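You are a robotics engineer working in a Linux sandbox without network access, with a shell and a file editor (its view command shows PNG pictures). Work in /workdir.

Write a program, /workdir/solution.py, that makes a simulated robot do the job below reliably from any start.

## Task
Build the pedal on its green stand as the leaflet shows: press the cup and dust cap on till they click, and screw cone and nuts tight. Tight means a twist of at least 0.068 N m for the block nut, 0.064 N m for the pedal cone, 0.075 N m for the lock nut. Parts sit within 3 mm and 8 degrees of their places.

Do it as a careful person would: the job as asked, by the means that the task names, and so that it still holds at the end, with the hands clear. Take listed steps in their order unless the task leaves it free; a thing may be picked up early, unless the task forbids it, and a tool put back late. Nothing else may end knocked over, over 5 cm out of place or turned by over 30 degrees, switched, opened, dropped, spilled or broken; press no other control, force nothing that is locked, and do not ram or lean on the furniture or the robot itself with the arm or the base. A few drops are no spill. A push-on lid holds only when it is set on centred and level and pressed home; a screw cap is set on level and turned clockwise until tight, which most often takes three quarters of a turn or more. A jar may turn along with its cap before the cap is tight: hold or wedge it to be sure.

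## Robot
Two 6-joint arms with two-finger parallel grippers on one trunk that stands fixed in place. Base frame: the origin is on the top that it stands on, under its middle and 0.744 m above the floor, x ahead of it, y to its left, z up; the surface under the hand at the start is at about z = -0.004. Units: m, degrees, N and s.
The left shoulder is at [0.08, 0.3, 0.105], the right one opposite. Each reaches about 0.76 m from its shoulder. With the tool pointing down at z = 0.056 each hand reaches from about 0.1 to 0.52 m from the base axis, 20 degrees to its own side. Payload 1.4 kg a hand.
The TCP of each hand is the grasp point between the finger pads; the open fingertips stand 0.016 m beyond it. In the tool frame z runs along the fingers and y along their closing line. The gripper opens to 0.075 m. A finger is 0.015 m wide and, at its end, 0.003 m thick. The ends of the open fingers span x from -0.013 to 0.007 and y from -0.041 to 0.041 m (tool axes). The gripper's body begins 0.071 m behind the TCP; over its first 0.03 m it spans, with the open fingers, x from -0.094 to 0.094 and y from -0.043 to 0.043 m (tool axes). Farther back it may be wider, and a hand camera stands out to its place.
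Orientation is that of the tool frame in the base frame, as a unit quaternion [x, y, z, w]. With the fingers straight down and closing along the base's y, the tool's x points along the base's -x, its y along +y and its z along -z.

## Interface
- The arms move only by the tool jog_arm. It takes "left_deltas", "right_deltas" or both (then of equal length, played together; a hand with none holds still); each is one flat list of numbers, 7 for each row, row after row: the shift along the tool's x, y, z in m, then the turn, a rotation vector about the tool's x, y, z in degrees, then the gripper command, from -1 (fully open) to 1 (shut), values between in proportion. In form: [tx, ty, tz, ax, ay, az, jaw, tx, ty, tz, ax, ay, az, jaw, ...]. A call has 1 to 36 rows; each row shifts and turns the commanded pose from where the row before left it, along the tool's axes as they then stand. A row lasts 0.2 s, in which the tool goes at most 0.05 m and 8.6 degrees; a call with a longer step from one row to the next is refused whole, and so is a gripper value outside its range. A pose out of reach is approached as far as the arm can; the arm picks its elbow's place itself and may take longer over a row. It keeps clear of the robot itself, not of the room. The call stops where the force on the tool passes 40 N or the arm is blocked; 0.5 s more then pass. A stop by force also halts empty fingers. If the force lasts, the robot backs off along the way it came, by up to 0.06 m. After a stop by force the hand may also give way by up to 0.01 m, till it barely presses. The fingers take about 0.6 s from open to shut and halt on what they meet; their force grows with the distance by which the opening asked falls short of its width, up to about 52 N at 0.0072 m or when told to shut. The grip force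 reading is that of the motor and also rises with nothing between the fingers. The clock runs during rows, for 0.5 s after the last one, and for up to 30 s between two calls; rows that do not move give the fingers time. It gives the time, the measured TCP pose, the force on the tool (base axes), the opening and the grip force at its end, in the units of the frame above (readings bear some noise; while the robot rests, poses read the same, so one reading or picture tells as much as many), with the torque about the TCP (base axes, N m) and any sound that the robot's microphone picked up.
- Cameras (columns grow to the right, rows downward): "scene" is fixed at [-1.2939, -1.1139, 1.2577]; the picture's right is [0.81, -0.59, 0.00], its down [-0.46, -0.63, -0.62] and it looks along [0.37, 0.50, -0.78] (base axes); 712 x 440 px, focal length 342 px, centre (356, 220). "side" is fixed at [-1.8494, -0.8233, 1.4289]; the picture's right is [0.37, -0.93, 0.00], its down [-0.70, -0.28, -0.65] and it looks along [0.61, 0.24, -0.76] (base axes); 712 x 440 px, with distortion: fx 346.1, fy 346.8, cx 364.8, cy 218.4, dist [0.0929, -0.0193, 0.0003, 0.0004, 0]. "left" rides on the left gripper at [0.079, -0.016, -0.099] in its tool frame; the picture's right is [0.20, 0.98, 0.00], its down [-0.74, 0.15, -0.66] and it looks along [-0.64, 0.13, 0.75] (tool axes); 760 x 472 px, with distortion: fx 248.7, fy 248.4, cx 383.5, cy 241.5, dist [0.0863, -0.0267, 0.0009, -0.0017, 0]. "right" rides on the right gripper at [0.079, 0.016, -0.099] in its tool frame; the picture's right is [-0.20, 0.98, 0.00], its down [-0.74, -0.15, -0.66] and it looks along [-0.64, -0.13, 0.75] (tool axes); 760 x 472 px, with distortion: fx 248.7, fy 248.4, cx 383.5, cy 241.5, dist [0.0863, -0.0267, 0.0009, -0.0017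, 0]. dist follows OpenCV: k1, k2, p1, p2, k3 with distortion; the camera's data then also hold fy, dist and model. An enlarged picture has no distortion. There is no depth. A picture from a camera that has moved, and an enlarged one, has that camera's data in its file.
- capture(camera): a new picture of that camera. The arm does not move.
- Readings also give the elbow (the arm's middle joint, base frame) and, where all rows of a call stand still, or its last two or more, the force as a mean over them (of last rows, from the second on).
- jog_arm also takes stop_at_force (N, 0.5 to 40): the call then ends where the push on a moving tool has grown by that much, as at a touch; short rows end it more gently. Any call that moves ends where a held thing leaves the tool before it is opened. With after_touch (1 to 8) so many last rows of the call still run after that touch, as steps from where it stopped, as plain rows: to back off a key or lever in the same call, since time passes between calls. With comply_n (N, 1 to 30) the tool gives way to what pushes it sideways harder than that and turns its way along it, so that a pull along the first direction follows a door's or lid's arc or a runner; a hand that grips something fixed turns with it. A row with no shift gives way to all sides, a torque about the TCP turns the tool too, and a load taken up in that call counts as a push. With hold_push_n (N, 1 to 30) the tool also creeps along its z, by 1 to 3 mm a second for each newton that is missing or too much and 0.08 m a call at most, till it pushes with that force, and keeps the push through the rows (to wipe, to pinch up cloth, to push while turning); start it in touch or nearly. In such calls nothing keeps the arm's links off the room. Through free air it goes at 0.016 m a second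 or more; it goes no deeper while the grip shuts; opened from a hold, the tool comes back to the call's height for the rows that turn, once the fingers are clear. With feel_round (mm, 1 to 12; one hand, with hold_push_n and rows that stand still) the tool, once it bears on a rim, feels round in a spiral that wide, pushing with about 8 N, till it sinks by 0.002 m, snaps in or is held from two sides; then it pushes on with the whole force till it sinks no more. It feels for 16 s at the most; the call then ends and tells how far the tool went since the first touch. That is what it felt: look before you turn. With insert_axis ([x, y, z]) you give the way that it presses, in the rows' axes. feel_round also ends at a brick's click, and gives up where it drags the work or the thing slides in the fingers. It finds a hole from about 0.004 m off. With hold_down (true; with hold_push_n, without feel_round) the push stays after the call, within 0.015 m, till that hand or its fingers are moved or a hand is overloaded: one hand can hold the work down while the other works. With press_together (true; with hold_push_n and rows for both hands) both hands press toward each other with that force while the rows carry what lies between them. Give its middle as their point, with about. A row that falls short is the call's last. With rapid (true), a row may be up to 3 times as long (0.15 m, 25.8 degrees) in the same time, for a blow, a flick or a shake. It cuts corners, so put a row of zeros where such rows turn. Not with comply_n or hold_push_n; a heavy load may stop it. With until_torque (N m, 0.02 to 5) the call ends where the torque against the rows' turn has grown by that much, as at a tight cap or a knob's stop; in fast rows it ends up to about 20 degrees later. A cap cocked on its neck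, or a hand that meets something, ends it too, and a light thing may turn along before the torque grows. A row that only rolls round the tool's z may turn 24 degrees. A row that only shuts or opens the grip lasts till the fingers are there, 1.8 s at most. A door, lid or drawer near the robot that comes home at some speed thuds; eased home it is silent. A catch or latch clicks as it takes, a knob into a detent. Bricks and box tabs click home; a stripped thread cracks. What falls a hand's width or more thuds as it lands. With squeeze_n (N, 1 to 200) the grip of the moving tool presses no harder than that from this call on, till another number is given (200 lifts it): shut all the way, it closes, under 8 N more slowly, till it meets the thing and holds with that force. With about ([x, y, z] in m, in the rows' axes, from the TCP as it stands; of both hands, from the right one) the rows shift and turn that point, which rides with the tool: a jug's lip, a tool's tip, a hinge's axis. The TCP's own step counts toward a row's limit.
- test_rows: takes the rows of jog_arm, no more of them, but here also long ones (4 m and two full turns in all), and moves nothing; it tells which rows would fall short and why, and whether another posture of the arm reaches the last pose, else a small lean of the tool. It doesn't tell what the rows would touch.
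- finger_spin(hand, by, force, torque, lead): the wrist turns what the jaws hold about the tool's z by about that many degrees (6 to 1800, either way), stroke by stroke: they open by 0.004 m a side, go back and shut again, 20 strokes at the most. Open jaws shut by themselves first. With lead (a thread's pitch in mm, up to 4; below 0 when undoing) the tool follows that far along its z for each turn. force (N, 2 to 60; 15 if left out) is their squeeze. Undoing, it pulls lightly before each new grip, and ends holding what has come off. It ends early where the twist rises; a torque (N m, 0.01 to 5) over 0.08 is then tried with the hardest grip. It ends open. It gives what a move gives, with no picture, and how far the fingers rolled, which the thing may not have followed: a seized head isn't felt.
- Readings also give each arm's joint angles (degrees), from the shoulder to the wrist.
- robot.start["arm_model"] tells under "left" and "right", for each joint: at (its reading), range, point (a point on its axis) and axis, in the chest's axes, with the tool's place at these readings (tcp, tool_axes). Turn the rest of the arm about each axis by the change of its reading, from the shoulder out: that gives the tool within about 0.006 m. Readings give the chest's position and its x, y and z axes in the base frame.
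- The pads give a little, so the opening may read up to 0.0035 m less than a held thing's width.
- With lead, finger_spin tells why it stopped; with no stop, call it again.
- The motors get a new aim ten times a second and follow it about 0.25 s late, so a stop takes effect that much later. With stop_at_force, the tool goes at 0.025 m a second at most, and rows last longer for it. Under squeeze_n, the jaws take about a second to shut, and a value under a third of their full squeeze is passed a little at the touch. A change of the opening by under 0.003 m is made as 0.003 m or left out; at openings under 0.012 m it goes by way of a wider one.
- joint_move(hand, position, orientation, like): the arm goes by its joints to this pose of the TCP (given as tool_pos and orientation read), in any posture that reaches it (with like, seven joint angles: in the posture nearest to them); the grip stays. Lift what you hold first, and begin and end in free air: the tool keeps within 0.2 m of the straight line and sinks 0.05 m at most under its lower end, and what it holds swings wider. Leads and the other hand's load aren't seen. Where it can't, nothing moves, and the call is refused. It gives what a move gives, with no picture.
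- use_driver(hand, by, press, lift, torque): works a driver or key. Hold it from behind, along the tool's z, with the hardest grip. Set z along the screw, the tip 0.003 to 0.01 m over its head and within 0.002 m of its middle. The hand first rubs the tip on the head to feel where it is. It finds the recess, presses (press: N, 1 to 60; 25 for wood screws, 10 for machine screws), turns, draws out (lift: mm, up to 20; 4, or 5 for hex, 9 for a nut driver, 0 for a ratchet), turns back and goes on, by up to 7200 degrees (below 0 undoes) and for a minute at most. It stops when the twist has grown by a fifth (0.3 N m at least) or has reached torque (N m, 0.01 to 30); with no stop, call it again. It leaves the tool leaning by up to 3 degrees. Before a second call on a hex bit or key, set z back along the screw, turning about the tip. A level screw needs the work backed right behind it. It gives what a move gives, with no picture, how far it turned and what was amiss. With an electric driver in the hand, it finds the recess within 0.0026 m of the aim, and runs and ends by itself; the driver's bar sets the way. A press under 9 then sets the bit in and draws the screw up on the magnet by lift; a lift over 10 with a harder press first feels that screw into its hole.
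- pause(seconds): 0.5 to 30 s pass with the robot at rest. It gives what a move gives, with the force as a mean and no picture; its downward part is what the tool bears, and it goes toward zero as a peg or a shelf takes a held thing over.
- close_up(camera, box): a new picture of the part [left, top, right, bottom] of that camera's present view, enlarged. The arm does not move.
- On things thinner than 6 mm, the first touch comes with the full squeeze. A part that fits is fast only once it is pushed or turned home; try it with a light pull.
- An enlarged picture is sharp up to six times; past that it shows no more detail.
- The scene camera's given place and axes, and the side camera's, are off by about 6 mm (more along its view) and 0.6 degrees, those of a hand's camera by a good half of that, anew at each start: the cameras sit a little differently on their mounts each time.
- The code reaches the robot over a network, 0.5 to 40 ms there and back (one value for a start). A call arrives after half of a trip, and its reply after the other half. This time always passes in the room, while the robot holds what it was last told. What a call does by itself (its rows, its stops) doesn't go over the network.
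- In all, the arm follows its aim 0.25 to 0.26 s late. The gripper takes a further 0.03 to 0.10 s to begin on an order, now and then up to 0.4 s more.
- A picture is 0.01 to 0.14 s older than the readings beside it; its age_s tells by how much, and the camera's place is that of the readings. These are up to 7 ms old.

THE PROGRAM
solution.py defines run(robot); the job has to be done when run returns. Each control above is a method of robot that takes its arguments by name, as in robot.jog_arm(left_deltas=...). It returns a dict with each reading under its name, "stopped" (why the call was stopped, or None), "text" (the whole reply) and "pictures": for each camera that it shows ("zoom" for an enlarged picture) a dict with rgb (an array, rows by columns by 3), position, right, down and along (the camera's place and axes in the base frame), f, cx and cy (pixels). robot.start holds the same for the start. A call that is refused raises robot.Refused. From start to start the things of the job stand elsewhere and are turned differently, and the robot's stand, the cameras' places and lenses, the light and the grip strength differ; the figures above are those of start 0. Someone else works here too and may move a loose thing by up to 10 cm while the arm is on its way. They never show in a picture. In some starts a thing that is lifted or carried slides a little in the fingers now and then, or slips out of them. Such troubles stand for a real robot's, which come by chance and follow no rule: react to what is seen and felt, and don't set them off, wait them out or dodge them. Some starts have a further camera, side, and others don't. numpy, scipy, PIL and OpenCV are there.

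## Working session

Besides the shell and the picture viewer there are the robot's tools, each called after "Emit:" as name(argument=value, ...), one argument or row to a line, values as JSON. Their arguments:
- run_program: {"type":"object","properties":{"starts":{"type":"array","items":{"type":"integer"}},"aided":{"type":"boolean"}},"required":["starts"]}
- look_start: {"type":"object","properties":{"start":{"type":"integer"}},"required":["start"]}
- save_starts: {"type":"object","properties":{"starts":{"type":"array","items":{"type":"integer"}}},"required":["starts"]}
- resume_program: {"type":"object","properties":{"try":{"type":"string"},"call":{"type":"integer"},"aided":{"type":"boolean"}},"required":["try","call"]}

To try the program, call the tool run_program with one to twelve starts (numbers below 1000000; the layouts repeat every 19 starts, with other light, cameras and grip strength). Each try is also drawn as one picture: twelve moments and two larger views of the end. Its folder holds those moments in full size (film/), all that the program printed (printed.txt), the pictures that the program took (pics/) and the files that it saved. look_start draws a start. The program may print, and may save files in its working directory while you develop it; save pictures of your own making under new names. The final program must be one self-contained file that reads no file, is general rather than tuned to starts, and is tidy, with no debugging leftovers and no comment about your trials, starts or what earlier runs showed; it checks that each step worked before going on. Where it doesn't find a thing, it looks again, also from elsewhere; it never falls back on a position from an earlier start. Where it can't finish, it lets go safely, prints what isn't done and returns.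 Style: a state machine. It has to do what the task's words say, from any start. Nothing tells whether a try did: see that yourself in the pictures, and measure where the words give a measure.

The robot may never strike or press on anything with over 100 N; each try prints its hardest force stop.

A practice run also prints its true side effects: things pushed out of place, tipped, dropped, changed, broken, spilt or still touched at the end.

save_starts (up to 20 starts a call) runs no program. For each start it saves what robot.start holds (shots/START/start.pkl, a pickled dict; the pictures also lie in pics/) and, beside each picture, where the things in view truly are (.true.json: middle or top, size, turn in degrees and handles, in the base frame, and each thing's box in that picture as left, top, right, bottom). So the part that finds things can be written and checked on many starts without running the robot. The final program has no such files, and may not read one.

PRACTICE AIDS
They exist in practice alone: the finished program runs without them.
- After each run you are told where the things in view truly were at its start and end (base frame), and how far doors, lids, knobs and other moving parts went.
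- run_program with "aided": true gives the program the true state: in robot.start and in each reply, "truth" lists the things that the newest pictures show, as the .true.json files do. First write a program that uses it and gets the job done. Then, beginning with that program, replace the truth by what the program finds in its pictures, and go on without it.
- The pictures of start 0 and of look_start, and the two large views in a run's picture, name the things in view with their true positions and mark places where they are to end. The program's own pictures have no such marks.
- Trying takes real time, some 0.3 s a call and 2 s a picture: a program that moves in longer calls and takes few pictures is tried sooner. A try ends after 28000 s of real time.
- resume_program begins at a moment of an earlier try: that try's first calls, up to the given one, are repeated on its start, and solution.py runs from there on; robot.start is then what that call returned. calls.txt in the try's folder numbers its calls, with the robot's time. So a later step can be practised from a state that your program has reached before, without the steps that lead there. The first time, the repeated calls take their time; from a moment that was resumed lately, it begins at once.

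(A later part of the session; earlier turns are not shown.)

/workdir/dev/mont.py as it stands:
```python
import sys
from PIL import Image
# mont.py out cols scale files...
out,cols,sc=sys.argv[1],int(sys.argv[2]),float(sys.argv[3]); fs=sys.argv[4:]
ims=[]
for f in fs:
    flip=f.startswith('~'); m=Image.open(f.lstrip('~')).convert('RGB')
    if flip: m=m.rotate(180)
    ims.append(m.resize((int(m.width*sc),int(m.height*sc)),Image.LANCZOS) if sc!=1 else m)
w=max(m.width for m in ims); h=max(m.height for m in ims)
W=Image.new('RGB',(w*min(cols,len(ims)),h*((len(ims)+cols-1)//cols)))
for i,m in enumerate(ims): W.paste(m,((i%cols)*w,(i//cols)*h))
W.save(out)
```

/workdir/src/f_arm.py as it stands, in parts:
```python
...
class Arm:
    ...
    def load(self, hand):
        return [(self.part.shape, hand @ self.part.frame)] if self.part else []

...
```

Emit:
run_program(
  starts=[219,220,221,223,224,226,227,228,229,230,232,233],
)

```text
start 219: the program ran to its end; ended at 2802 s after 2034 calls; force stops 0; side effects: none; picture: runs/036_start219/film.png
truly, at the start (base frame, m): chrome barrel middle [0.45, 0.164, 0.042], turned -123.0 degrees; tread block middle [0.369, 0.296, 0.042], turned 173.0 degrees; tread block middle [0.55, 0.216, 0.042], turned -1.0 degrees; end plate middle [0.389, 0.245, 0.013], turned -123.0 degrees; ball cage middle [0.296, -0.076, 0.012], turned -123.0 degrees; block nut middle [0.459, 0.307, 0.012], turned -123.0 degrees; block nut middle [0.417, 0.334, 0.012], turned -123.0 degrees; pedal cup middle [0.314, -0.006, 0.009], turned 6.0 degrees; pedal cone middle [0.263, -0.126, 0.012], turned -123.0 degrees; dust cap middle [0.218, -0.112, 0.015], turned -56.0 degrees; pedal stand middle [0.346, 0.094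, 0.085], turned -123.0 degrees; rubber-block footpedal board middle [0.346, 0.094, 0.003], turned -123.0 degrees; leaflet middle [0.529, -0.1, 0.123], turned -124.0 degrees; green work shorts middle [0.648, 0.514, 0.024], its own corners (two of the hem, then the upper outer ends) [[0.681, 0.547, -0.008], [0.568, 0.609, -0.008], [0.511, 0.521, -0.004], [0.622, 0.419, -0.007]], the middle of its top edge [0.573, 0.538, -0.008], 18% lying open
truly, at the end (base frame, m): chrome barrel middle [0.346, 0.094, 0.098], turned -153.0 degrees; tread block middle [0.331, 0.072, 0.098], turned 147.0 degrees; tread block middle [0.36, 0.115, 0.098], turned -35.0 degrees; end plate middle [0.345, 0.094, 0.14], turned -123.0 degrees; block nut middle [0.332, 0.072, 0.144], turned 113.0 degrees; block nut middle [0.36, 0.116, 0.144], turned 86.0 degrees; pedal cup middle [0.346, 0.094, 0.143], turned 26.0 degrees; dust cap middle [0.346, 0.094, 0.158], turned -26.0 degrees; pedal stand middle [0.346, 0.094, 0.085], turned -123.0 degrees; rubber-block footpedal board middle [0.346, 0.094, 0.003], turned -123.0 degrees; leaflet middle [0.529, -0.1, 0.123], turned -124.0 degrees
The barrel is in place.
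The tread block is in place.
The tread block is in place.
The end plate is in place.
The block nut is in place.
The block nut is in place.
The cup is in place.
The ball cage is in place.
The cone is in place.
The washer is in place.
The lock nut is in place.
The dust cap is in place.
The pedal is built.

start 220: the program ran to its end; ended at 3086 s after 2208 calls; force stops 0; side effects: none; picture: runs/036_start220/film.png
truly, at the start (base frame, m): chrome barrel middle [0.48, 0.168, 0.051], turned -140.0 degrees; tread block middle [0.318, 0.2, 0.051], turned -75.0 degrees; tread block middle [0.614, 0.316, 0.039], turned 111.0 degrees; end plate middle [0.445, 0.263, 0.021], turned -140.0 degrees; block nut middle [0.529, 0.303, 0.021], turned -140.0 degrees; block nut middle [0.497, 0.341, 0.021], turned -140.0 degrees; pedal cup middle [0.38, 0.027, 0.018], turned 136.0 degrees; pedal stand middle [0.36, 0.132, 0.094], turned -140.0 degrees; rubber-block footpedal board middle [0.36, 0.132, 0.012], turned -140.0 degrees; leaflet middle [0.512, -0.118, 0.132], turned -138.0 degrees; green work shorts middle [0.769, 0.447, 0.033], its own corners (two of the hem, then the upper outer ends) [[0.811, 0.469, 0.0], [0.72, 0.561, 0.0], [0.641, 0.493, 0.005], [0.718, 0.364, 0.001]], the middle of its top edge [0.705, 0.491, 0.0], 18% lying open; sprung saddle board middle [0.347, 0.147, -0.275], turned -140.0 degrees
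truly, at the end (base frame, m): chrome barrel middle [0.36, 0.132, 0.107], turned -138.0 degrees; tread block middle [0.379, 0.148, 0.107], turned -50.0 degrees; tread block middle [0.34, 0.115, 0.107], turned 130.0 degrees; end plate middle [0.36, 0.132, 0.148], turned -140.0 degrees; copper washer middle [0.36, 0.131, 0.166], turned -111.0 degrees; block nut middle [0.34, 0.115, 0.153], turned 151.0 degrees; block nut middle [0.38, 0.149, 0.153], turned 88.0 degrees; pedal cup middle [0.36, 0.132, 0.151], turned 110.0 degrees; pedal cone middle [0.36, 0.132, 0.161], turned -111.0 degrees; lock nut middle [0.36, 0.132, 0.171], turned -111.0 degrees; dust cap middle [0.36, 0.132, 0.166], turned -113.0 degrees; pedal stand middle [0.36, 0.132, 0.094], turned -140.0 degrees; rubber-block footpedal board middle [0.36, 0.132, 0.012], turned -140.0 degrees; leaflet middle [0.512, -0.118, 0.132], turned -138.0 degrees
The barrel is in place.
The tread block is in place.
The tread block is in place.
The end plate is in place.
The block nut is in place.
The block nut is in place.
The cup is in place.
The ball cage is in place.
The cone is in place.
The washer is in place.
The lock nut is in place.
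The dust cap is in place.
The pedal is built.

start 221: the program ran to its end; ended at 6536 s after 2800 calls; force stops 0; side effects: none; picture: runs/036_start221/film.png
truly, at the start (base frame, m): chrome barrel middle [0.587, -0.122, 0.051], turned 177.0 degrees; tread block middle [0.641, 0.025, 0.051], turned -36.0 degrees; tread block middle [0.808, 0.02, 0.039], turned 60.0 degrees; end plate middle [0.628, -0.029, 0.021], turned 177.0 degrees; ball cage middle [0.302, -0.105, 0.021], turned 177.0 degrees; copper washer middle [0.368, -0.019, 0.021], turned 177.0 degrees; block nut middle [0.716, -0.059, 0.02], turned 177.0 degrees; block nut middle [0.719, -0.01, 0.02], turned 177.0 degrees; pedal cup middle [0.418, -0.171, 0.018], turned -9.0 degrees; dust cap middle [0.169, 0.012, 0.012], turned 89.0 degrees; leaflet middle [0.406, -0.336, 0.132], turned -174.0 degrees; pedal stand middle [0.475, -0.065, 0.093], turned 177.0 degrees; rubber-block footpedal board middle [0.475, -0.065, 0.012], turned 177.0 degrees
truly, at the end (base frame, m): chrome barrel middle [0.475, -0.065, 0.107], turned 177.0 degrees; tread block middle [0.502, -0.067, 0.107], turned -3.0 degrees; tread block middle [0.808, 0.02, 0.039], turned 60.0 degrees; end plate middle [0.628, -0.029, 0.021], turned 177.0 degrees; copper washer middle [0.368, -0.019, 0.021], turned 177.0 degrees; pedal cup middle [0.418, -0.171, 0.018], turned -9.0 degrees; lock nut middle [0.308, -0.015, 0.02], turned 177.0 degrees; dust cap middle [0.169, 0.012, 0.012], turned 89.0 degrees; leaflet middle [0.407, -0.337, 0.132], turned -174.0 degrees; pedal stand middle [0.475, -0.065, 0.093], turned 177.0 degrees; rubber-block footpedal board middle [0.475, -0.065, 0.012], turned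 177.0 degrees
The barrel is in place.
PUT_ON: the left arm has fallen short
PUT_ON: the left arm has fallen short
The tread block is in place.
PICK: the tread block is not where it was
FIND: the tread block is nowhere to be seen
FIND: the tread block is nowhere to be seen
PICK: no arm can take the tread block
PICK: the tread block has moved
PICK: the tread block has moved
PICK: no arm can take the tread block
FIND: the tread block is nowhere to be seen
Not done: tread block, end plate, block nut, block nut, cup, ball cage, cone, washer, lock nut, dust cap

start 223: the program ran to its end; ended at 2797 s after 1951 calls; force stops 0; side effects: none; picture: runs/036_start223/film.png
truly, at the start (base frame, m): chrome barrel middle [0.349, 0.173, 0.042], turned -98.0 degrees; tread block middle [0.195, 0.029, 0.042], turned -152.0 degrees; tread block middle [0.475, 0.264, 0.003], turned 75.0 degrees; end plate middle [0.26, 0.221, 0.012], turned -98.0 degrees; block nut middle [0.297, 0.307, 0.012], turned -98.0 degrees; pedal cup middle [0.37, -0.039, 0.009], turned 67.0 degrees; pedal cone middle [0.3, -0.168, 0.012], turned -98.0 degrees; dust cap middle [0.38, -0.173, 0.003], turned 71.0 degrees; pedal stand middle [0.283, 0.066, 0.085], turned -98.0 degrees; rubber-block footpedal board middle [0.283, 0.066, 0.003], turned -98.0 degrees; green work shorts middle [0.381, 0.574, 0.024], its own corners (two of the hem, then the upper outer ends) [[0.398, 0.617, -0.008], [0.269, 0.627, -0.009], [0.255, 0.523, -0.004], [0.398, 0.477, -0.008]], the middle of its top edge [0.304, 0.564, -0.008], 18% lying open; leaflet middle [0.548, 0.031, 0.123], turned -96.0 degrees
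truly, at the end (base frame, m): chrome barrel middle [0.283, 0.066, 0.098], turned -102.0 degrees; tread block middle [0.287, 0.091, 0.098], turned 172.0 degrees; tread block middle [0.279, 0.04, 0.098], turned 174.0 degrees; end plate middle [0.283, 0.067, 0.139], turned -98.0 degrees; ball cage middle [0.284, 0.066, 0.145], turned -100.0 degrees; copper washer middle [0.283, 0.066, 0.157], turned -101.0 degrees; block nut middle [0.287, 0.092, 0.144], turned 120.0 degrees; block nut middle [0.28, 0.041, 0.144], turned 106.0 degrees; pedal cup middle [0.283, 0.066, 0.142], turned 22.0 degrees; pedal cone middle [0.283, 0.066, 0.152], turned -83.0 degrees; lock nut middle [0.283, 0.066, 0.162], turned -83.0 degrees; dust cap middle [0.283, 0.066, 0.157], turned 159.0 degrees; pedal stand middle [0.283, 0.066, 0.085], turned -98.0 degrees; rubber-block footpedal board middle [0.283, 0.066, 0.003], turned -98.0 degrees; leaflet middle [0.547, 0.028, 0.123], turned -95.0 degrees
The barrel is in place.
The tread block is in place.
The tread block is in place.
The end plate is in place.
The block nut is in place.
The block nut is in place.
The cup is in place.
The ball cage is in place.
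The cone is in place.
The washer is in place.
The lock nut is in place.
The dust cap is in place.
The pedal is built.

start 224: the program ran to its end; ended at 3256 s after 2287 calls; force stops 0; side effects: none; picture: runs/036_start224/film.png
truly, at the start (base frame, m): chrome barrel middle [0.415, 0.18, 0.044], turned -125.0 degrees; tread block middle [0.454, 0.154, 0.044], turned 72.0 degrees; tread block middle [0.333, 0.37, 0.032], turned 73.0 degrees; end plate middle [0.357, 0.263, 0.014], turned -125.0 degrees; block nut middle [0.43, 0.323, 0.014], turned -125.0 degrees; block nut middle [0.389, 0.351, 0.014], turned -125.0 degrees; pedal cup middle [0.427, 0.042, -0.001], turned 40.0 degrees; pedal stand middle [0.308, 0.115, 0.087], turned -125.0 degrees; rubber-block footpedal board middle [0.308, 0.115, 0.005], turned -125.0 degrees; leaflet middle [0.507, -0.062, 0.125], turned -129.0 degrees; green work shorts middle [0.626, 0.522, 0.026], its own corners (two of the hem, then the upper outer ends) [[0.661, 0.553, -0.006], [0.55, 0.621, -0.006], [0.49, 0.535, -0.002], [0.597, 0.429, -0.006]], the middle of its top edge [0.552, 0.549, -0.006], 18% lying open
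truly, at the end (base frame, m): chrome barrel middle [0.308, 0.114, 0.1], turned -136.0 degrees; tread block middle [0.323, 0.135, 0.1], turned 55.0 degrees; tread block middle [0.293, 0.093, 0.1], turned 53.0 degrees; end plate middle [0.308, 0.114, 0.141], turned 54.0 degrees; block nut middle [0.293, 0.093, 0.146], turned 130.0 degrees; block nut middle [0.323, 0.135, 0.146], turned 133.0 degrees; pedal cup middle [0.308, 0.114, 0.144], turned 113.0 degrees; dust cap middle [0.308, 0.114, 0.159], turned 65.0 degrees; pedal stand middle [0.308, 0.114, 0.087], turned -125.0 degrees; rubber-block footpedal board middle [0.308, 0.114, 0.005], turned -125.0 degrees; leaflet middle [0.507, -0.062, 0.125], turned -129.0 degrees
The barrel is in place.
The tread block is in place.
The tread block is in place.
PICK: the left arm was stopped: stopped in row 10 (left hand): the held thing left the tool; the commanded pose is now the measured one
PUT_ON: the end plate does not slide down
The end plate is in place.
The block nut is in place.
The block nut is in place.
The cup is in place.
The ball cage is in place.
The cone is in place.
The washer is in place.
The lock nut is in place.
REGRIP: the left arm has fallen short
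The dust cap is in place.
The pedal is built.

start 226: the program ran to its end; ended at 166 s after 108 calls; force stops 1, the hardest at 132 N; side effects: roadster pedal leaflet is still touched; picture: runs/036_start226/film.png
truly, at the start (base frame, m): chrome barrel middle [0.575, 0.046, 0.049], turned -172.0 degrees; tread block middle [0.62, 0.052, 0.022], turned -153.0 degrees; tread block middle [0.77, 0.112, 0.036], turned 168.0 degrees; end plate middle [0.578, 0.169, 0.009], turned -141.0 degrees; block nut middle [0.679, 0.144, 0.013], turned -137.0 degrees; block nut middle [0.651, 0.273, -0.001], turned 113.0 degrees; pedal cup middle [0.404, -0.073, 0.003], turned -54.0 degrees; leaflet middle [0.387, -0.215, 0.14], turned -139.0 degrees; rubber-block footpedal board middle [0.456, 0.064, 0.009], turned -169.0 degrees; pedal stand middle [0.465, 0.045, 0.09], turned -172.0 degrees
truly, at the end (base frame, m): chrome barrel middle [0.58, 0.04, 0.048], turned -173.0 degrees; tread block middle [0.613, 0.051, 0.02], turned -153.0 degrees; tread block middle [0.77, 0.112, 0.036], turned 168.0 degrees; end plate middle [0.579, 0.171, 0.009], turned -141.0 degrees; ball cage middle [0.287, 0.014, 0.01], turned -114.0 degrees; copper washer middle [0.32, 0.134, 0.009], turned -109.0 degrees; block nut middle [0.651, 0.273, -0.001], turned 113.0 degrees; pedal cup middle [0.398, -0.072, 0.003], turned -65.0 degrees; lock nut middle [0.284, 0.076, 0.017], turned -164.0 degrees; dust cap middle [0.187, 0.076, 0.021], turned 7.0 degrees; leaflet middle [0.262, -0.193, 0.287], turned -83.0 degrees; pedal stand middle [0.449, 0.079, 0.09], turned 160.0 degrees; rubber-block footpedal board middle [0.458, 0.068, 0.009], turned -169.0 degrees
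SET_UP: the right arm cannot rise
SET_UP: the leaflet is not found
SET_UP: the leaflet is not found
SET_UP: the leaflet is not found
SET_UP: the leaflet is not found
SET_UP: the leaflet is not found
SET_UP: the leaflet is not found
SET_UP: the leaflet is not found
SET_UP: the leaflet is not found
SET_UP: the leaflet is not found
SET_UP: the leaflet is not found
SET_UP: the leaflet is not found
SET_UP: the leaflet is not found
SET_UP: the leaflet is not found
FINISH: the right arm has fallen short
Not done: barrel, tread block, tread block, end plate, block nut, block nut, cup, ball cage, cone, washer, lock nut, dust cap

start 227: the program ran to its end; ended at 3026 s after 2117 calls; force stops 0; side effects: none; picture: runs/036_start227/film.png
truly, at the start (base frame, m): chrome barrel middle [0.497, 0.114, 0.05], turned -143.0 degrees; tread block middle [0.321, 0.154, 0.05], turned -30.0 degrees; tread block middle [0.621, 0.295, 0.038], turned 178.0 degrees; end plate middle [0.469, 0.211, 0.021], turned -143.0 degrees; ball cage middle [0.269, -0.056, 0.02], turned -143.0 degrees; block nut middle [0.556, 0.245, 0.02], turned -143.0 degrees; block nut middle [0.526, 0.285, 0.02], turned -143.0 degrees; pedal cup middle [0.384, -0.009, 0.017], turned -141.0 degrees; dust cap middle [0.196, -0.054, 0.023], turned 6.0 degrees; pedal stand middle [0.375, 0.086, 0.093], turned -143.0 degrees; rubber-block footpedal board middle [0.375, 0.086, 0.011], turned -143.0 degrees; leaflet middle [0.552, -0.109, 0.131], turned -153.0 degrees; reflector bracket middle [0.344, 0.228, -0.257], turned 127.0 degrees; green work shorts middle [0.805, 0.373, 0.032], its own corners (two of the hem, then the upper outer ends) [[0.848, 0.391, 0.0], [0.764, 0.49,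 0.0], [0.68, 0.427, 0.004], [0.748, 0.293, 0.001]], the middle of its top edge [0.744, 0.421, 0.0], 18% lying open; nose spring middle [0.143, -0.155, -0.258], turned -143.0 degrees
truly, at the end (base frame, m): chrome barrel middle [0.375, 0.086, 0.106], turned -180.0 degrees; tread block middle [0.396, 0.101, 0.106], turned -58.0 degrees; tread block middle [0.353, 0.071, 0.106], turned 125.0 degrees; end plate middle [0.374, 0.086, 0.148], turned -145.0 degrees; block nut middle [0.354, 0.071, 0.152], turned 112.0 degrees; block nut middle [0.396, 0.101, 0.152], turned 63.0 degrees; pedal cup middle [0.375, 0.086, 0.151], turned -157.0 degrees; dust cap middle [0.375, 0.086, 0.166], turned 31.0 degrees; pedal stand middle [0.375, 0.086, 0.093], turned -145.0 degrees; rubber-block footpedal board middle [0.375, 0.086, 0.011], turned -143.0 degrees; leaflet middle [0.544, -0.099, 0.131], turned -156.0 degrees
The barrel is in place.
The tread block is in place.
PICK: no arm can take the tread block
The tread block is in place.
The end plate is in place.
The block nut is in place.
The block nut is in place.
The cup is in place.
The ball cage is in place.
The cone is in place.
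The washer is in place.
The lock nut is in place.
The dust cap is in place.
The pedal is built.

start 228: the program ran to its end; ended at 2961 s after 2089 calls; force stops 0; side effects: none; picture: runs/036_start228/film.png
truly, at the start (base frame, m): chrome barrel middle [0.477, 0.16, 0.047], turned -131.0 degrees; tread block middle [0.503, 0.237, 0.047], turned -54.0 degrees; tread block middle [0.622, 0.206, 0.035], turned -144.0 degrees; end plate middle [0.429, 0.249, 0.017], turned -131.0 degrees; ball cage middle [0.29, -0.055, 0.017], turned -131.0 degrees; block nut middle [0.507, 0.3, 0.016], turned -131.0 degrees; block nut middle [0.469, 0.333, 0.016], turned -131.0 degrees; pedal cup middle [0.409, 0.052, 0.014], turned -1.0 degrees; pedal cone middle [0.25, -0.1, 0.016], turned -131.0 degrees; dust cap middle [0.212, -0.184, 0.008], turned -3.0 degrees; pedal stand middle [0.364, 0.106, 0.089], turned -131.0 degrees; rubber-block footpedal board middle [0.364, 0.106, 0.008], turned -131.0 degrees; leaflet middle [0.524, -0.121, 0.127], turned -129.0 degrees; green work shorts middle [0.723, 0.478, 0.028], its own corners (two of the hem, then the upper outer ends) [[0.761, 0.506, -0.004], [0.657, 0.584, -0.004], [0.589, 0.505, 0.0], [0.684, 0.388, -0.003]], the middle of its top edge [0.653, 0.513, -0.004], 18% lying open; reflector bracket middle [0.303, 0.239, -0.261], turned 139.0 degrees; saddle top middle [0.367, 0.11, -0.206], turned -131.0 degrees
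truly, at the end (base frame, m): chrome barrel middle [0.364, 0.106, 0.103], turned -149.0 degrees; tread block middle [0.381, 0.125, 0.103], turned -40.0 degrees; tread block middle [0.346, 0.087, 0.103], turned -131.0 degrees; end plate middle [0.364, 0.106, 0.144], turned -131.0 degrees; block nut middle [0.381, 0.126, 0.149], turned 135.0 degrees; block nut middle [0.347, 0.086, 0.149], turned 145.0 degrees; pedal cup middle [0.364, 0.106, 0.147], turned -9.0 degrees; dust cap middle [0.364, 0.106, 0.162], turned -31.0 degrees; pedal stand middle [0.364, 0.106, 0.089], turned -131.0 degrees; rubber-block footpedal board middle [0.364, 0.106, 0.008], turned -131.0 degrees; leaflet middle [0.524, -0.121, 0.127], turned -129.0 degrees
The barrel is in place.
The tread block is in place.
The tread block is in place.
The end plate is in place.
The block nut is in place.
The block nut is in place.
The cup is in place.
The ball cage is in place.
The cone is in place.
The washer is in place.
The lock nut is in place.
The dust cap is in place.
The pedal is built.

start 229: the program ran to its end; ended at 3278 s after 2371 calls; force stops 0; side effects: none; picture: runs/036_start229/film.png
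truly, at the start (base frame, m): chrome barrel middle [0.472, 0.167, 0.046], turned -132.0 degrees; tread block middle [0.251, 0.126, 0.046], turned 143.0 degrees; tread block middle [0.514, 0.403, 0.034], turned -154.0 degrees; end plate middle [0.425, 0.257, 0.016], turned -132.0 degrees; ball cage middle [0.281, -0.044, 0.016], turned -132.0 degrees; block nut middle [0.504, 0.307, 0.016], turned -132.0 degrees; block nut middle [0.467, 0.34, 0.016], turned -132.0 degrees; pedal cup middle [0.424, 0.036, 0.013], turned -12.0 degrees; pedal cone middle [0.241, -0.089, 0.016], turned -132.0 degrees; dust cap middle [0.124, -0.118, 0.007], turned 42.0 degrees; pedal stand middle [0.358, 0.115, 0.089], turned -132.0 degrees; rubber-block footpedal board middle [0.358, 0.115, 0.007], turned -132.0 degrees; leaflet middle [0.556, -0.057, 0.127], turned -125.0 degrees; green work shorts middle [0.724, 0.481, 0.028], its own corners (two of the hem, then the upper outer ends) [[0.762, 0.508, -0.004], [0.66, 0.588, -0.005], [0.59, 0.51, 0.0], [0.683, 0.391, -0.004]], the middle of its top edge [0.654, 0.516, -0.004], 18% lying open; nose spring middle [0.178, -0.166, -0.262], turned -132.0 degrees; sprung saddle board middle [0.343, 0.129, -0.28], turned -132.0 degrees
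truly, at the end (base frame, m): chrome barrel middle [0.362, 0.124, 0.102], turned -131.0 degrees; tread block middle [0.375, 0.146, 0.102], turned 152.0 degrees; tread block middle [0.35, 0.101, 0.102], turned -118.0 degrees; end plate middle [0.362, 0.124, 0.143], turned -119.0 degrees; block nut middle [0.35, 0.101, 0.148], turned 74.0 degrees; block nut middle [0.375, 0.147, 0.148], turned 47.0 degrees; pedal cup middle [0.362, 0.124, 0.146], turned -44.0 degrees; dust cap middle [0.362, 0.124, 0.161], turned 118.0 degrees; pedal stand middle [0.362, 0.124, 0.089], turned -118.0 degrees; rubber-block footpedal board middle [0.358, 0.115, 0.007], turned -132.0 degrees; leaflet middle [0.556, -0.057, 0.127], turned -125.0 degrees
The barrel is in place.
The tread block is in place.
The tread block is in place.
The end plate is in place.
FIX: the left arm was stopped: stopped in row 4 (left hand): the held thing left the tool; the commanded pose is now the measured one
FIX: the fingers are not on the block nut
The block nut is in place.
FIX: the left arm has fallen short
FIX: the block nut does not show on the pedal
The block nut is in place.
The cup is in place.
The ball cage is in place.
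The cone is in place.
The washer is in place.
The lock nut is in place.
The dust cap is in place.
The pedal is built.

start 230: the program ran to its end; ended at 2898 s after 2073 calls; force stops 0; side effects: none; picture: runs/036_start230/film.png
truly, at the start (base frame, m): chrome barrel middle [0.444, 0.179, 0.046], turned -129.0 degrees; tread block middle [0.271, 0.16, 0.046], turned 14.0 degrees; tread block middle [0.548, 0.23, 0.046], turned 169.0 degrees; end plate middle [0.392, 0.265, 0.017], turned -129.0 degrees; ball cage middle [0.267, -0.044, 0.016], turned -129.0 degrees; block nut middle [0.467, 0.32, 0.016], turned -129.0 degrees; block nut middle [0.428, 0.351, 0.016], turned -129.0 degrees; pedal cup middle [0.34, 0.012, 0.013], turned -109.0 degrees; dust cap middle [0.065, -0.055, 0.007], turned -95.0 degrees; pedal stand middle [0.333, 0.12, 0.089], turned -129.0 degrees; rubber-block footpedal board middle [0.333, 0.12, 0.007], turned -129.0 degrees; leaflet middle [0.54, -0.08, 0.127], turned -125.0 degrees; green work shorts middle [0.675, 0.508, 0.028], its own corners (two of the hem, then the upper outer ends) [[0.712, 0.537, -0.004], [0.605, 0.61, -0.004], [0.54, 0.528, 0.0], [0.64, 0.416, -0.004]], the middle of its top edge [0.603, 0.539, -0.004], 18% lying open; sprung saddle board middle [0.318, 0.132, -0.28], turned -129.0 degrees
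truly, at the end (base frame, m): chrome barrel middle [0.333, 0.12, 0.102], turned -145.0 degrees; tread block middle [0.349, 0.141, 0.102], turned 50.0 degrees; tread block middle [0.316, 0.1, 0.102], turned 141.0 degrees; end plate middle [0.333, 0.121, 0.143], turned -129.0 degrees; ball cage middle [0.333, 0.121, 0.149], turned -103.0 degrees; copper washer middle [0.332, 0.12, 0.162], turned -115.0 degrees; block nut middle [0.316, 0.1, 0.148], turned 138.0 degrees; block nut middle [0.349, 0.141, 0.148], turned 50.0 degrees; pedal cup middle [0.333, 0.121, 0.147], turned -145.0 degrees; pedal cone middle [0.333, 0.121, 0.156], turned -68.0 degrees; lock nut middle [0.333, 0.121, 0.166], turned -71.0 degrees; dust cap middle [0.333, 0.121, 0.161], turned 163.0 degrees; pedal stand middle [0.333, 0.121, 0.089], turned -129.0 degrees; rubber-block footpedal board middle [0.333, 0.12, 0.007], turned -129.0 degrees; leaflet middle [0.54, -0.08, 0.127], turned -125.0 degrees
The barrel is in place.
The tread block is in place.
The tread block is in place.
The end plate is in place.
FIX: the fingers are not on the block nut
The block nut is in place.
The block nut is in place.
The cup is in place.
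The ball cage is in place.
The cone is in place.
The washer is in place.
The lock nut is in place.
PICK: the fingers do not get to the dust cap
The dust cap is in place.
The pedal is built.

start 232: the program ran to its end; ended at 2711 s after 1935 calls; force stops 0; side effects: none; picture: runs/036_start232/film.png
truly, at the start (base frame, m): chrome barrel middle [0.353, 0.174, 0.043], turned -98.0 degrees; tread block middle [0.186, 0.045, 0.043], turned -156.0 degrees; tread block middle [0.378, 0.329, 0.043], turned 38.0 degrees; end plate middle [0.264, 0.222, 0.013], turned -98.0 degrees; block nut middle [0.302, 0.307, 0.012], turned -98.0 degrees; pedal cup middle [0.369, -0.04, 0.01], turned -167.0 degrees; dust cap middle [0.235, -0.227, 0.004], turned 177.0 degrees; leaflet middle [0.574, 0.111, 0.123], turned -104.0 degrees; pedal stand middle [0.287, 0.067, 0.085], turned -98.0 degrees; rubber-block footpedal board middle [0.287, 0.067, 0.004], turned -98.0 degrees; green work shorts middle [0.386, 0.574, 0.024], its own corners (two of the hem, then the upper outer ends) [[0.403, 0.618, -0.008], [0.274, 0.628, -0.008], [0.26, 0.524, -0.004], [0.403, 0.478, -0.007]], the middle of its top edge [0.309, 0.565, -0.008], 18% lying open
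truly, at the end (base frame, m): chrome barrel middle [0.288, 0.067, 0.099], turned -119.0 degrees; tread block middle [0.283, 0.041, 0.099], turned 170.0 degrees; tread block middle [0.291, 0.092, 0.099], turned -101.0 degrees; end plate middle [0.287, 0.067, 0.14], turned -99.0 degrees; block nut middle [0.291, 0.093, 0.145], turned 99.0 degrees; block nut middle [0.283, 0.041, 0.145], turned 107.0 degrees; pedal cup middle [0.287, 0.067, 0.143], turned 134.0 degrees; dust cap middle [0.287, 0.067, 0.158], turned -152.0 degrees; pedal stand middle [0.287, 0.067, 0.085], turned -99.0 degrees; rubber-block footpedal board middle [0.287, 0.067, 0.004], turned -98.0 degrees; leaflet middle [0.574, 0.111, 0.123], turned -104.0 degrees
The barrel is in place.
The tread block is in place.
The tread block is in place.
The end plate is in place.
The block nut is in place.
The block nut is in place.
The cup is in place.
The ball cage is in place.
The cone is in place.
The washer is in place.
The lock nut is in place.
The dust cap is in place.
The pedal is built.

start 233: the program ran to its end; ended at 3151 s after 2278 calls; force stops 0; side effects: none; picture: runs/036_start233/film.png
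truly, at the start (base frame, m): chrome barrel middle [0.47, 0.156, 0.047], turned -125.0 degrees; tread block middle [0.518, 0.156, 0.047], turned 11.0 degrees; tread block middle [0.602, 0.317, 0.035], turned -49.0 degrees; end plate middle [0.412, 0.239, 0.018], turned -125.0 degrees; ball cage middle [0.305, -0.077, 0.017], turned -125.0 degrees; block nut middle [0.485, 0.298, 0.017], turned -125.0 degrees; block nut middle [0.444, 0.327, 0.017], turned -125.0 degrees; pedal cup middle [0.473, 0.06, 0.014], turned 65.0 degrees; pedal cone middle [0.27, -0.125, 0.017], turned -125.0 degrees; dust cap middle [0.192, -0.123, 0.02], turned 140.0 degrees; pedal stand middle [0.362, 0.091, 0.09], turned -125.0 degrees; rubber-block footpedal board middle [0.362, 0.091, 0.008], turned -125.0 degrees; leaflet middle [0.546, -0.129, 0.128], turned -124.0 degrees; green work shorts middle [0.682, 0.497, 0.029], its own corners (two of the hem, then the upper outer ends) [[0.717, 0.528, -0.003], [0.607, 0.596, -0.003], [0.547, 0.51, 0.001], [0.653, 0.403, -0.002]], the middle of its top edge [0.609, 0.524, -0.003], 18% lying open
truly, at the end (base frame, m): chrome barrel middle [0.362, 0.091, 0.103], turned -130.0 degrees; tread block middle [0.346, 0.07, 0.103], turned 54.0 degrees; tread block middle [0.377, 0.112, 0.103], turned -125.0 degrees; end plate middle [0.361, 0.091, 0.145], turned -126.0 degrees; block nut middle [0.377, 0.112, 0.149], turned 78.0 degrees; block nut middle [0.347, 0.07, 0.149], turned 119.0 degrees; pedal cup middle [0.362, 0.091, 0.148], turned 59.0 degrees; dust cap middle [0.362, 0.091, 0.163], turned 180.0 degrees; pedal stand middle [0.362, 0.091, 0.09], turned -126.0 degrees; rubber-block footpedal board middle [0.362, 0.091, 0.008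], turned -125.0 degrees; leaflet middle [0.546, -0.129, 0.128], turned -124.0 degrees
The barrel is in place.
The tread block is in place.
The tread block is in place.
The end plate is in place.
FIX: the left arm was stopped: stopped in row 4 (left hand): the held thing left the tool; the commanded pose is now the measured one
The block nut is in place.
The block nut is in place.
The cup is in place.
The ball cage is in place.
The cone is in place.
The washer is in place.
FIX: the left arm was stopped: stopped in row 4 (left hand): the held thing left the tool; the commanded pose is now the measured one
The lock nut is in place.
The dust cap is in place.
The pedal is built.
```

View /workdir/runs/036_start226/film.png

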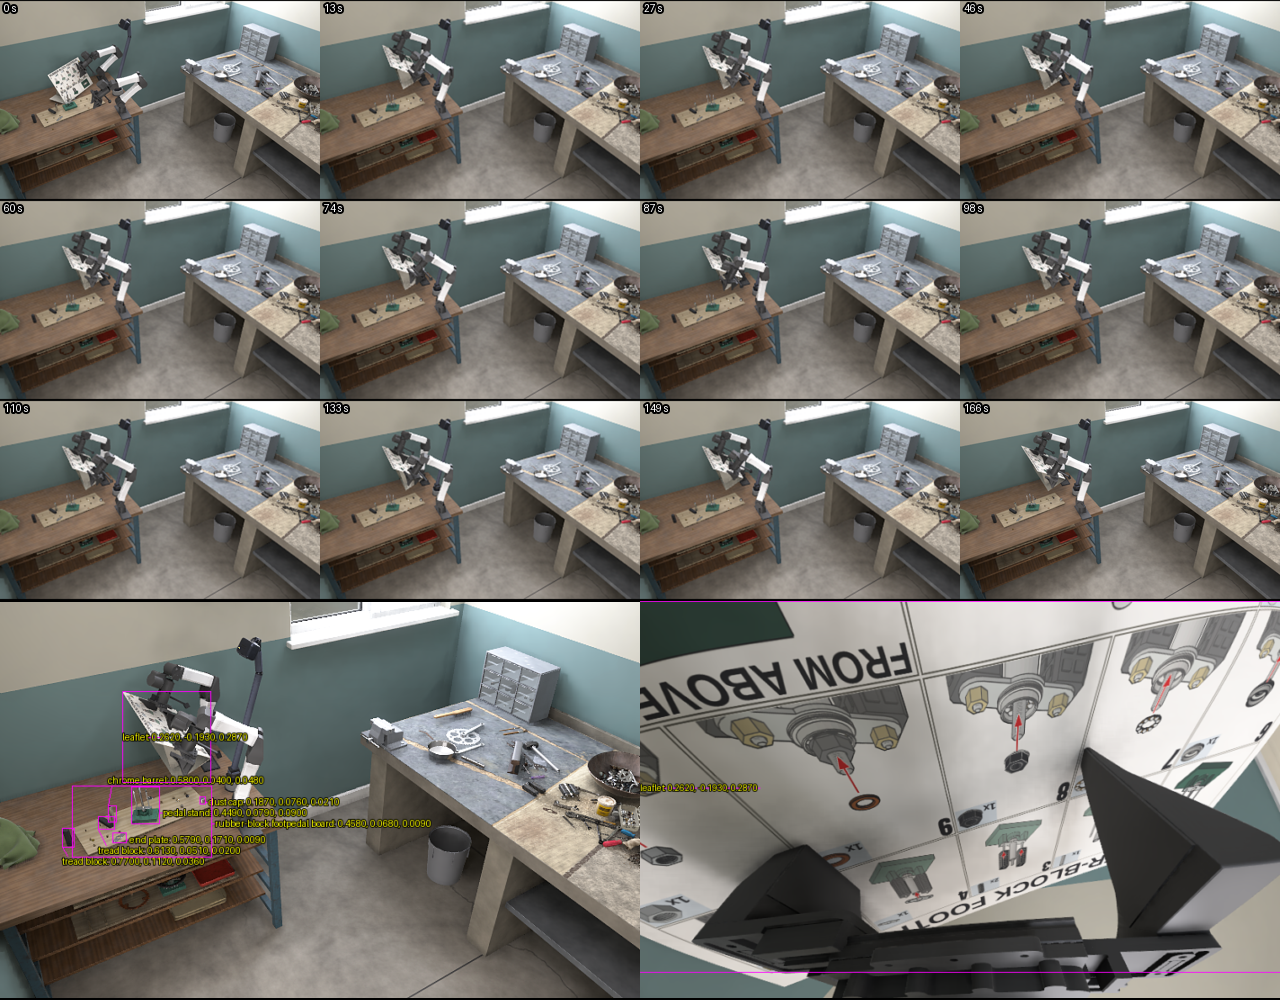

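```bash
cd /workdir; cp solution.py bak/solution_036.py; ls runs/036_start226 runs/036_start226/film; head -12 runs/036_start226/calls.txt | cut -c1-250; ls runs/036_start229/pics | wc -l; df -h . | tail -1
```

```text
runs/036_start226:
calls.txt
film
film.png
pics
printed.txt
solution.py

runs/036_start226/film:
00_0s.png
01_13s.png
02_27s.png
03_46s.png
04_60s.png
05_74s.png
06_87s.png
07_98s.png
08_110s.png
09_133s.png
10_149s.png
11_166s.png
1 1.6 s jog_arm
2 2.3 s joint_move
3 3.4 s jog_arm
4 4.1 s jog_arm
5 4.8 s joint_move
6 6.2 s jog_arm
7 6.9 s joint_move
8 9.7 s jog_arm
9 9.7 s capture
10 13.2 s jog_arm
11 13.2 s capture
12 16.6 s jog_arm
1212
/dev/vda        252G   22G   60G  27% /
```

```bash
cd /workdir; python3 - <<'E'
import pickle,glob,json,numpy as np
for d in sorted(glob.glob('shots/*'),key=lambda d:int(d[6:])):
    n=int(d[6:])
    if n%19 not in (8,12,17,3,9,13): continue
    try: s=pickle.load(open(d+'/start.pkl','rb'))
    except Exception as e: continue
    T={}
    for f in glob.glob(d+'/pics/*.true.json'):
        j=json.load(open(f))
        for t in (j if isinstance(j,list) else j.get('things',j)):
            T[t['name']]=t
    g=lambda k:(np.round(T[k].get('middle',[0]),3).tolist(),T[k].get('turn',T[k].get('turned'))) if k in T else None
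    print(n,n%19,'R',np.round(s['right_tool_pos'],3).tolist(),s['right_wrist_force'],'L',np.round(s['left_tool_pos'],3).tolist(),'leaf',g('leaflet'),'stand',g('pedal stand'))
E
python3 dev/mont.py pics/m.png 2 1 runs/036_start226/film/00_0s.png ~shots/226/pics/000_right.png ~shots/226/pics/000_left.png shots/226/pics/000_side.png
```

```text
8 8 R [0.308, -0.294, 0.179] [-0.2, -0.5, -0.3] L [0.397, 0.294, 0.112] leaf ([0], None) stand ([0], None)
22 3 R [0.398, -0.294, 0.124] [0.1, -1.2, 0.4] L [0.397, 0.294, 0.117] leaf ([0], None) stand ([0], None)
27 8 R [0.308, -0.294, 0.179] [-0.1, 0.1, -0.7] L [0.397, 0.294, 0.112] leaf ([0], None) stand ([0], None)
28 9 R [0.398, -0.293, 0.131] [-0.5, 0.8, -0.1] L [0.397, 0.294, 0.107] leaf ([0], None) stand ([0], None)
31 12 R [0.298, -0.243, 0.126] [0.7, -0.2, 0.2] L [0.398, 0.294, 0.12] leaf ([0], None) stand ([0], None)
46 8 R [0.308, -0.294, 0.179] [-0.3, 1.0, -0.3] L [0.397, 0.294, 0.112] leaf ([0], None) stand ([0], None)
50 12 R [0.397, -0.294, 0.124] [0.0, 0.5, 0.3] L [0.398, 0.294, 0.117] leaf ([0], None) stand ([0], None)
51 13 R [0.306, -0.294, 0.127] [-0.6, 0.2, -0.8] L [0.399, 0.294, 0.127] leaf ([0], None) stand ([0], None)
55 17 R [0.312, -0.25, 0.24] [-1.0, 4.9, -0.3] L [0.294, 0.271, 0.134] leaf ([0], None) stand ([0], None)
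60 3 R [0.399, -0.294, 0.124] [-0.2, -0.3, -0.3] L [0.397, 0.294, 0.117] leaf ([0], None) stand ([0], None)
65 8 R [0.308, -0.294, 0.179] [0.1, 0.5, 0.5] L [0.397, 0.294, 0.112] leaf ([0], None) stand ([0], None)
66 9 R [0.397, -0.293, 0.131] [-0.1, -0.3, -0.3] L [0.397, 0.294, 0.106] leaf ([0], None) stand ([0], None)
69 12 R [0.387, -0.22, 0.125] [0.7, -0.4, -0.8] L [0.398, 0.294, 0.117] leaf ([0], None) stand ([0], None)
84 8 R [0.308, -0.294, 0.179] [0.5, 0.3, -0.3] L [0.397, 0.294, 0.112] leaf ([0], None) stand ([0], None)
88 12 R [0.397, -0.294, 0.124] [-0.3, -0.8, 0.0] L [0.398, 0.294, 0.117] leaf ([0], None) stand ([0], None)
89 13 R [0.306, -0.294, 0.127] [-0.3, 0.5, -0.9] L [0.399, 0.294, 0.127] leaf ([0], None) stand ([0], None)
93 17 R [0.397, -0.295, 0.125] [0.9, -0.2, -0.2] L [0.397, 0.294, 0.116] leaf ([0], None) stand ([0], None)
103 8 R [0.308, -0.294, 0.179] [-0.5, 0.1, 0.1] L [0.397, 0.294, 0.112] leaf ([0], None) stand ([0], None)
107 12 R [0.397, -0.294, 0.124] [0.2, -0.6, 0.1] L [0.398, 0.294, 0.117] leaf ([0], None) stand ([0], None)
122 8 R [0.307, -0.294, 0.179] [1.0, 0.9, 0.1] L [0.397, 0.294, 0.112] leaf ([0], None) stand ([0], None)
198 8 R [0.306, -0.294, 0.128] [0.5, 0.0, 0.4] L [0.396, 0.294, 0.109] leaf ([0], None) stand ([0], None)
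199 9 R [0.397, -0.293, 0.13] [0.2, 0.5, -0.2] L [0.397, 0.293, 0.107] leaf ([0], None) stand ([0], None)
212 3 R [0.398, -0.294, 0.124] [0.1, 0.8, 0.5] L [0.397, 0.294, 0.117] leaf ([0], None) stand ([0], None)
217 8 R [0.308, -0.294, 0.179] [-0.4, -0.3, 0.3] L [0.397, 0.294, 0.112] leaf ([0], None) stand ([0], None)
221 12 R [0.387, -0.22, 0.124] [0.1, -0.5, 0.1] L [0.397, 0.294, 0.117] leaf ([0], None) stand ([0], None)
226 17 R [0.291, -0.25, 0.141] [1.1, 0.1, 0.6] L [0.294, 0.271, 0.134] leaf ([0], None) stand ([0], None)
```

View /workdir/pics/m.png

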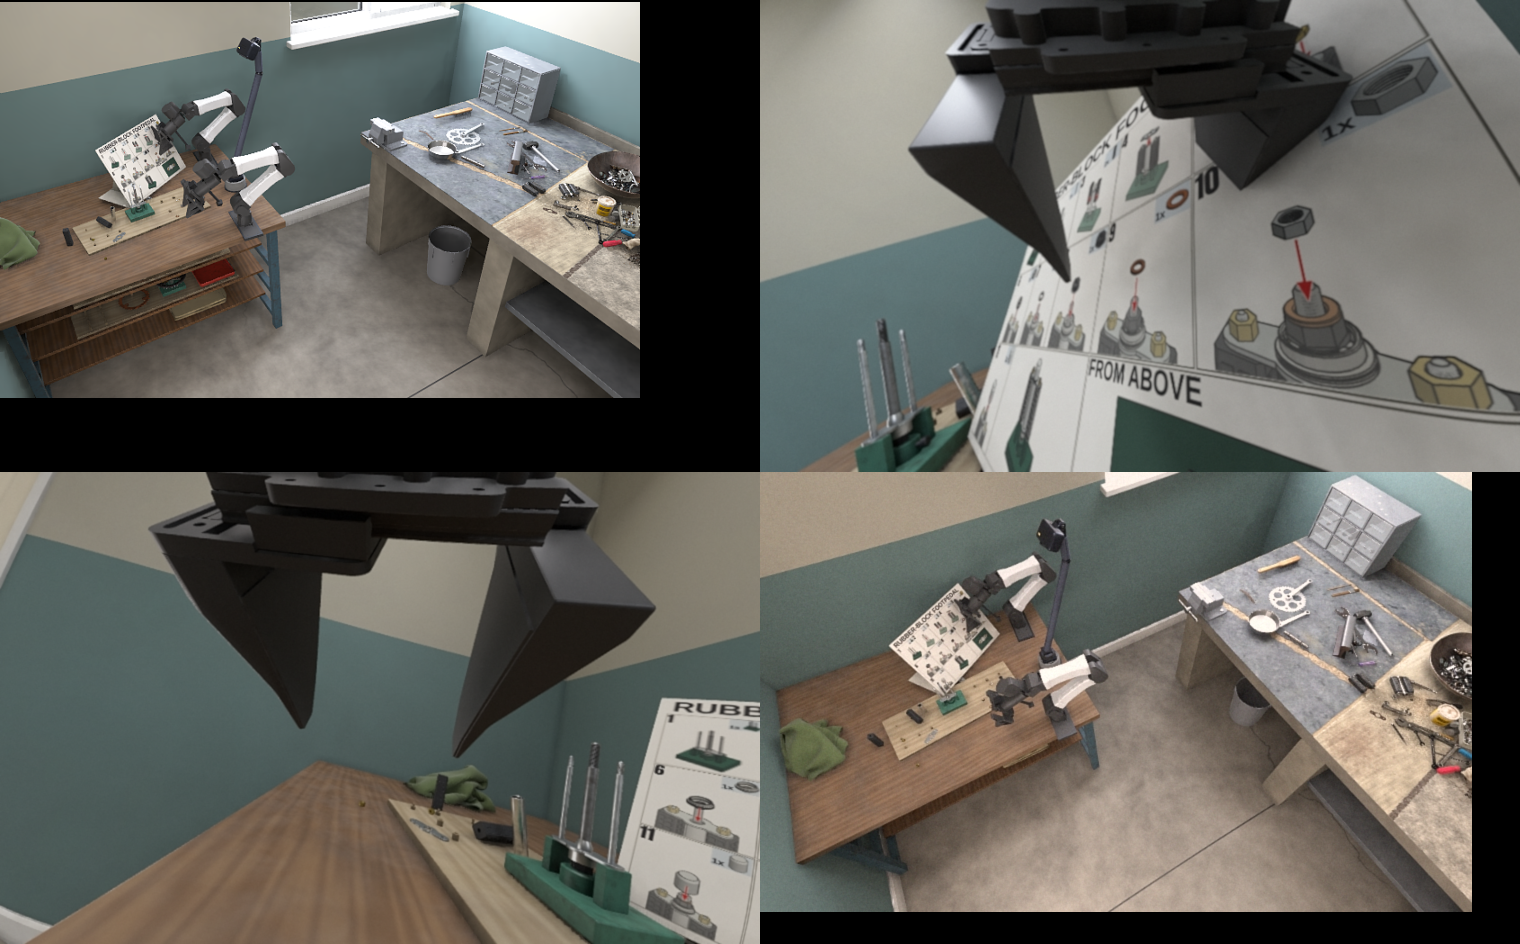

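```bash
cd /workdir/runs/036_start229; ls pics | head -8; ls pics | tail -3; cat pics/$(ls pics | grep json | sed -n 300p); echo; grep -n joint_move calls.txt | tr '\n' ';'; echo; grep -c -E "capture|close_up" calls.txt; cd ../036_start233;  grep -n joint_move calls.txt | tr '\n' ';'
```

```text
000_left.json
000_left.png
000_right.json
000_right.png
000_scene.json
000_scene.png
000_side.json
000_side.png
982_zoom.png
993_zoom.json
993_zoom.png
{"position": [0.3886, -0.1082, 0.2497], "right": [-0.9913, 0.1307, 0.0181], "down": [-0.0043, -0.1695, 0.9855], "along": [0.1319, 0.9768, 0.1685], "f": 1122.8, "cx": 55.3, "cy": 907.7, "age_s": 0.084}
2:2 2.7 s joint_move;4:4 5.0 s joint_move;877:877 1183.2 s joint_move;1056:1056 1430.3 s joint_move;1287:1287 1823.3 s joint_move;
602
2:2 2.3 s joint_move;4:4 4.7 s joint_move;930:930 1283.4 s joint_move;1023:1023 1417.7 s joint_move;2101:2101 2950.8 s joint_move;2140:2140 3005.4 s joint_move;
```

```bash
cd /workdir; cat > dev/pm.py <<'E'
import sys,glob,cv2,numpy as np,json,os
# pm.py RUN a b [cols] [scale] [every]: montage of a final run's pictures between two call numbers
run,a,b=sys.argv[1],int(sys.argv[2]),int(sys.argv[3]); cols=int(sys.argv[4]) if len(sys.argv)>4 else 5; sc=float(sys.argv[5]) if len(sys.argv)>5 else .4; ev=int(sys.argv[6]) if len(sys.argv)>6 else 1
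fs=sorted((int(os.path.basename(f).split('_')[0]),f) for f in glob.glob(f'/workdir/runs/{run}/pics/*.png'))
ims=[]
for n,f in [x for x in fs if a<=x[0]<=b][::ev]:
    im=cv2.imread(f); j=json.load(open(f[:-3]+'json'))
    if j['down'][2]>0: im=im[::-1,::-1]
    im=cv2.resize(np.ascontiguousarray(im),(int(760*sc),int(472*sc)),interpolation=cv2.INTER_AREA); cv2.putText(im,str(n),(4,18),0,.6,(0,255,255),2); ims.append(im)
while len(ims)%cols: ims.append(0*ims[0])
cv2.imwrite('/workdir/pics/m.png',np.vstack([np.hstack(ims[i:i+cols]) for i in range(0,len(ims),cols)])); print(len(ims))
E
sed -n 780,1065p runs/036_start229/calls.txt | awk '{printf "%s%s ", ($4=="close_up"||$4=="joint_move")?$1:"", substr($4,1,1) ($4=="joint_move"?"M":"")}'; python3 dev/pm.py 036_start229 790 1000 6 0.36
```

```text
j j j j j 785c j j j j j 791c j j j j j 797c j j j j j 803c j j j j j j 810c j j j j 815c j j j j j 821c j j j j j j j 829c j j j j j j j j j j j 841c j j j j j 847c j j j j j j 854c j j j j j j j 862c j j j j p j j p j 872c p 874c j t 877jM j 879c t j j j 884c t j j j 889c j j 892c j 894c 895c j j j j 900c j j j j j j j j j 910c j j j j j j j j j j j j 923c j j j j j j j j j j 934c j j j j j j j j j p p j j 948c j 950c j j j j p j j p j t j 962c 963c j t j 967c t j j j j 973c t j 976c j j 979c j 981c 982c j 984c j j j j j p p j p p j p p j j 1000c j 1002c j j j p p j j j t j 1013c j t j 1017c j t j j 1022c t j j 1026c j j j j j j 1033c j j j j j j 1040c j j j j j j 1047c j j j 1051c t j 1054c t 1056jM j 1058c 1059c t j j 1063c 1064c j 36
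```

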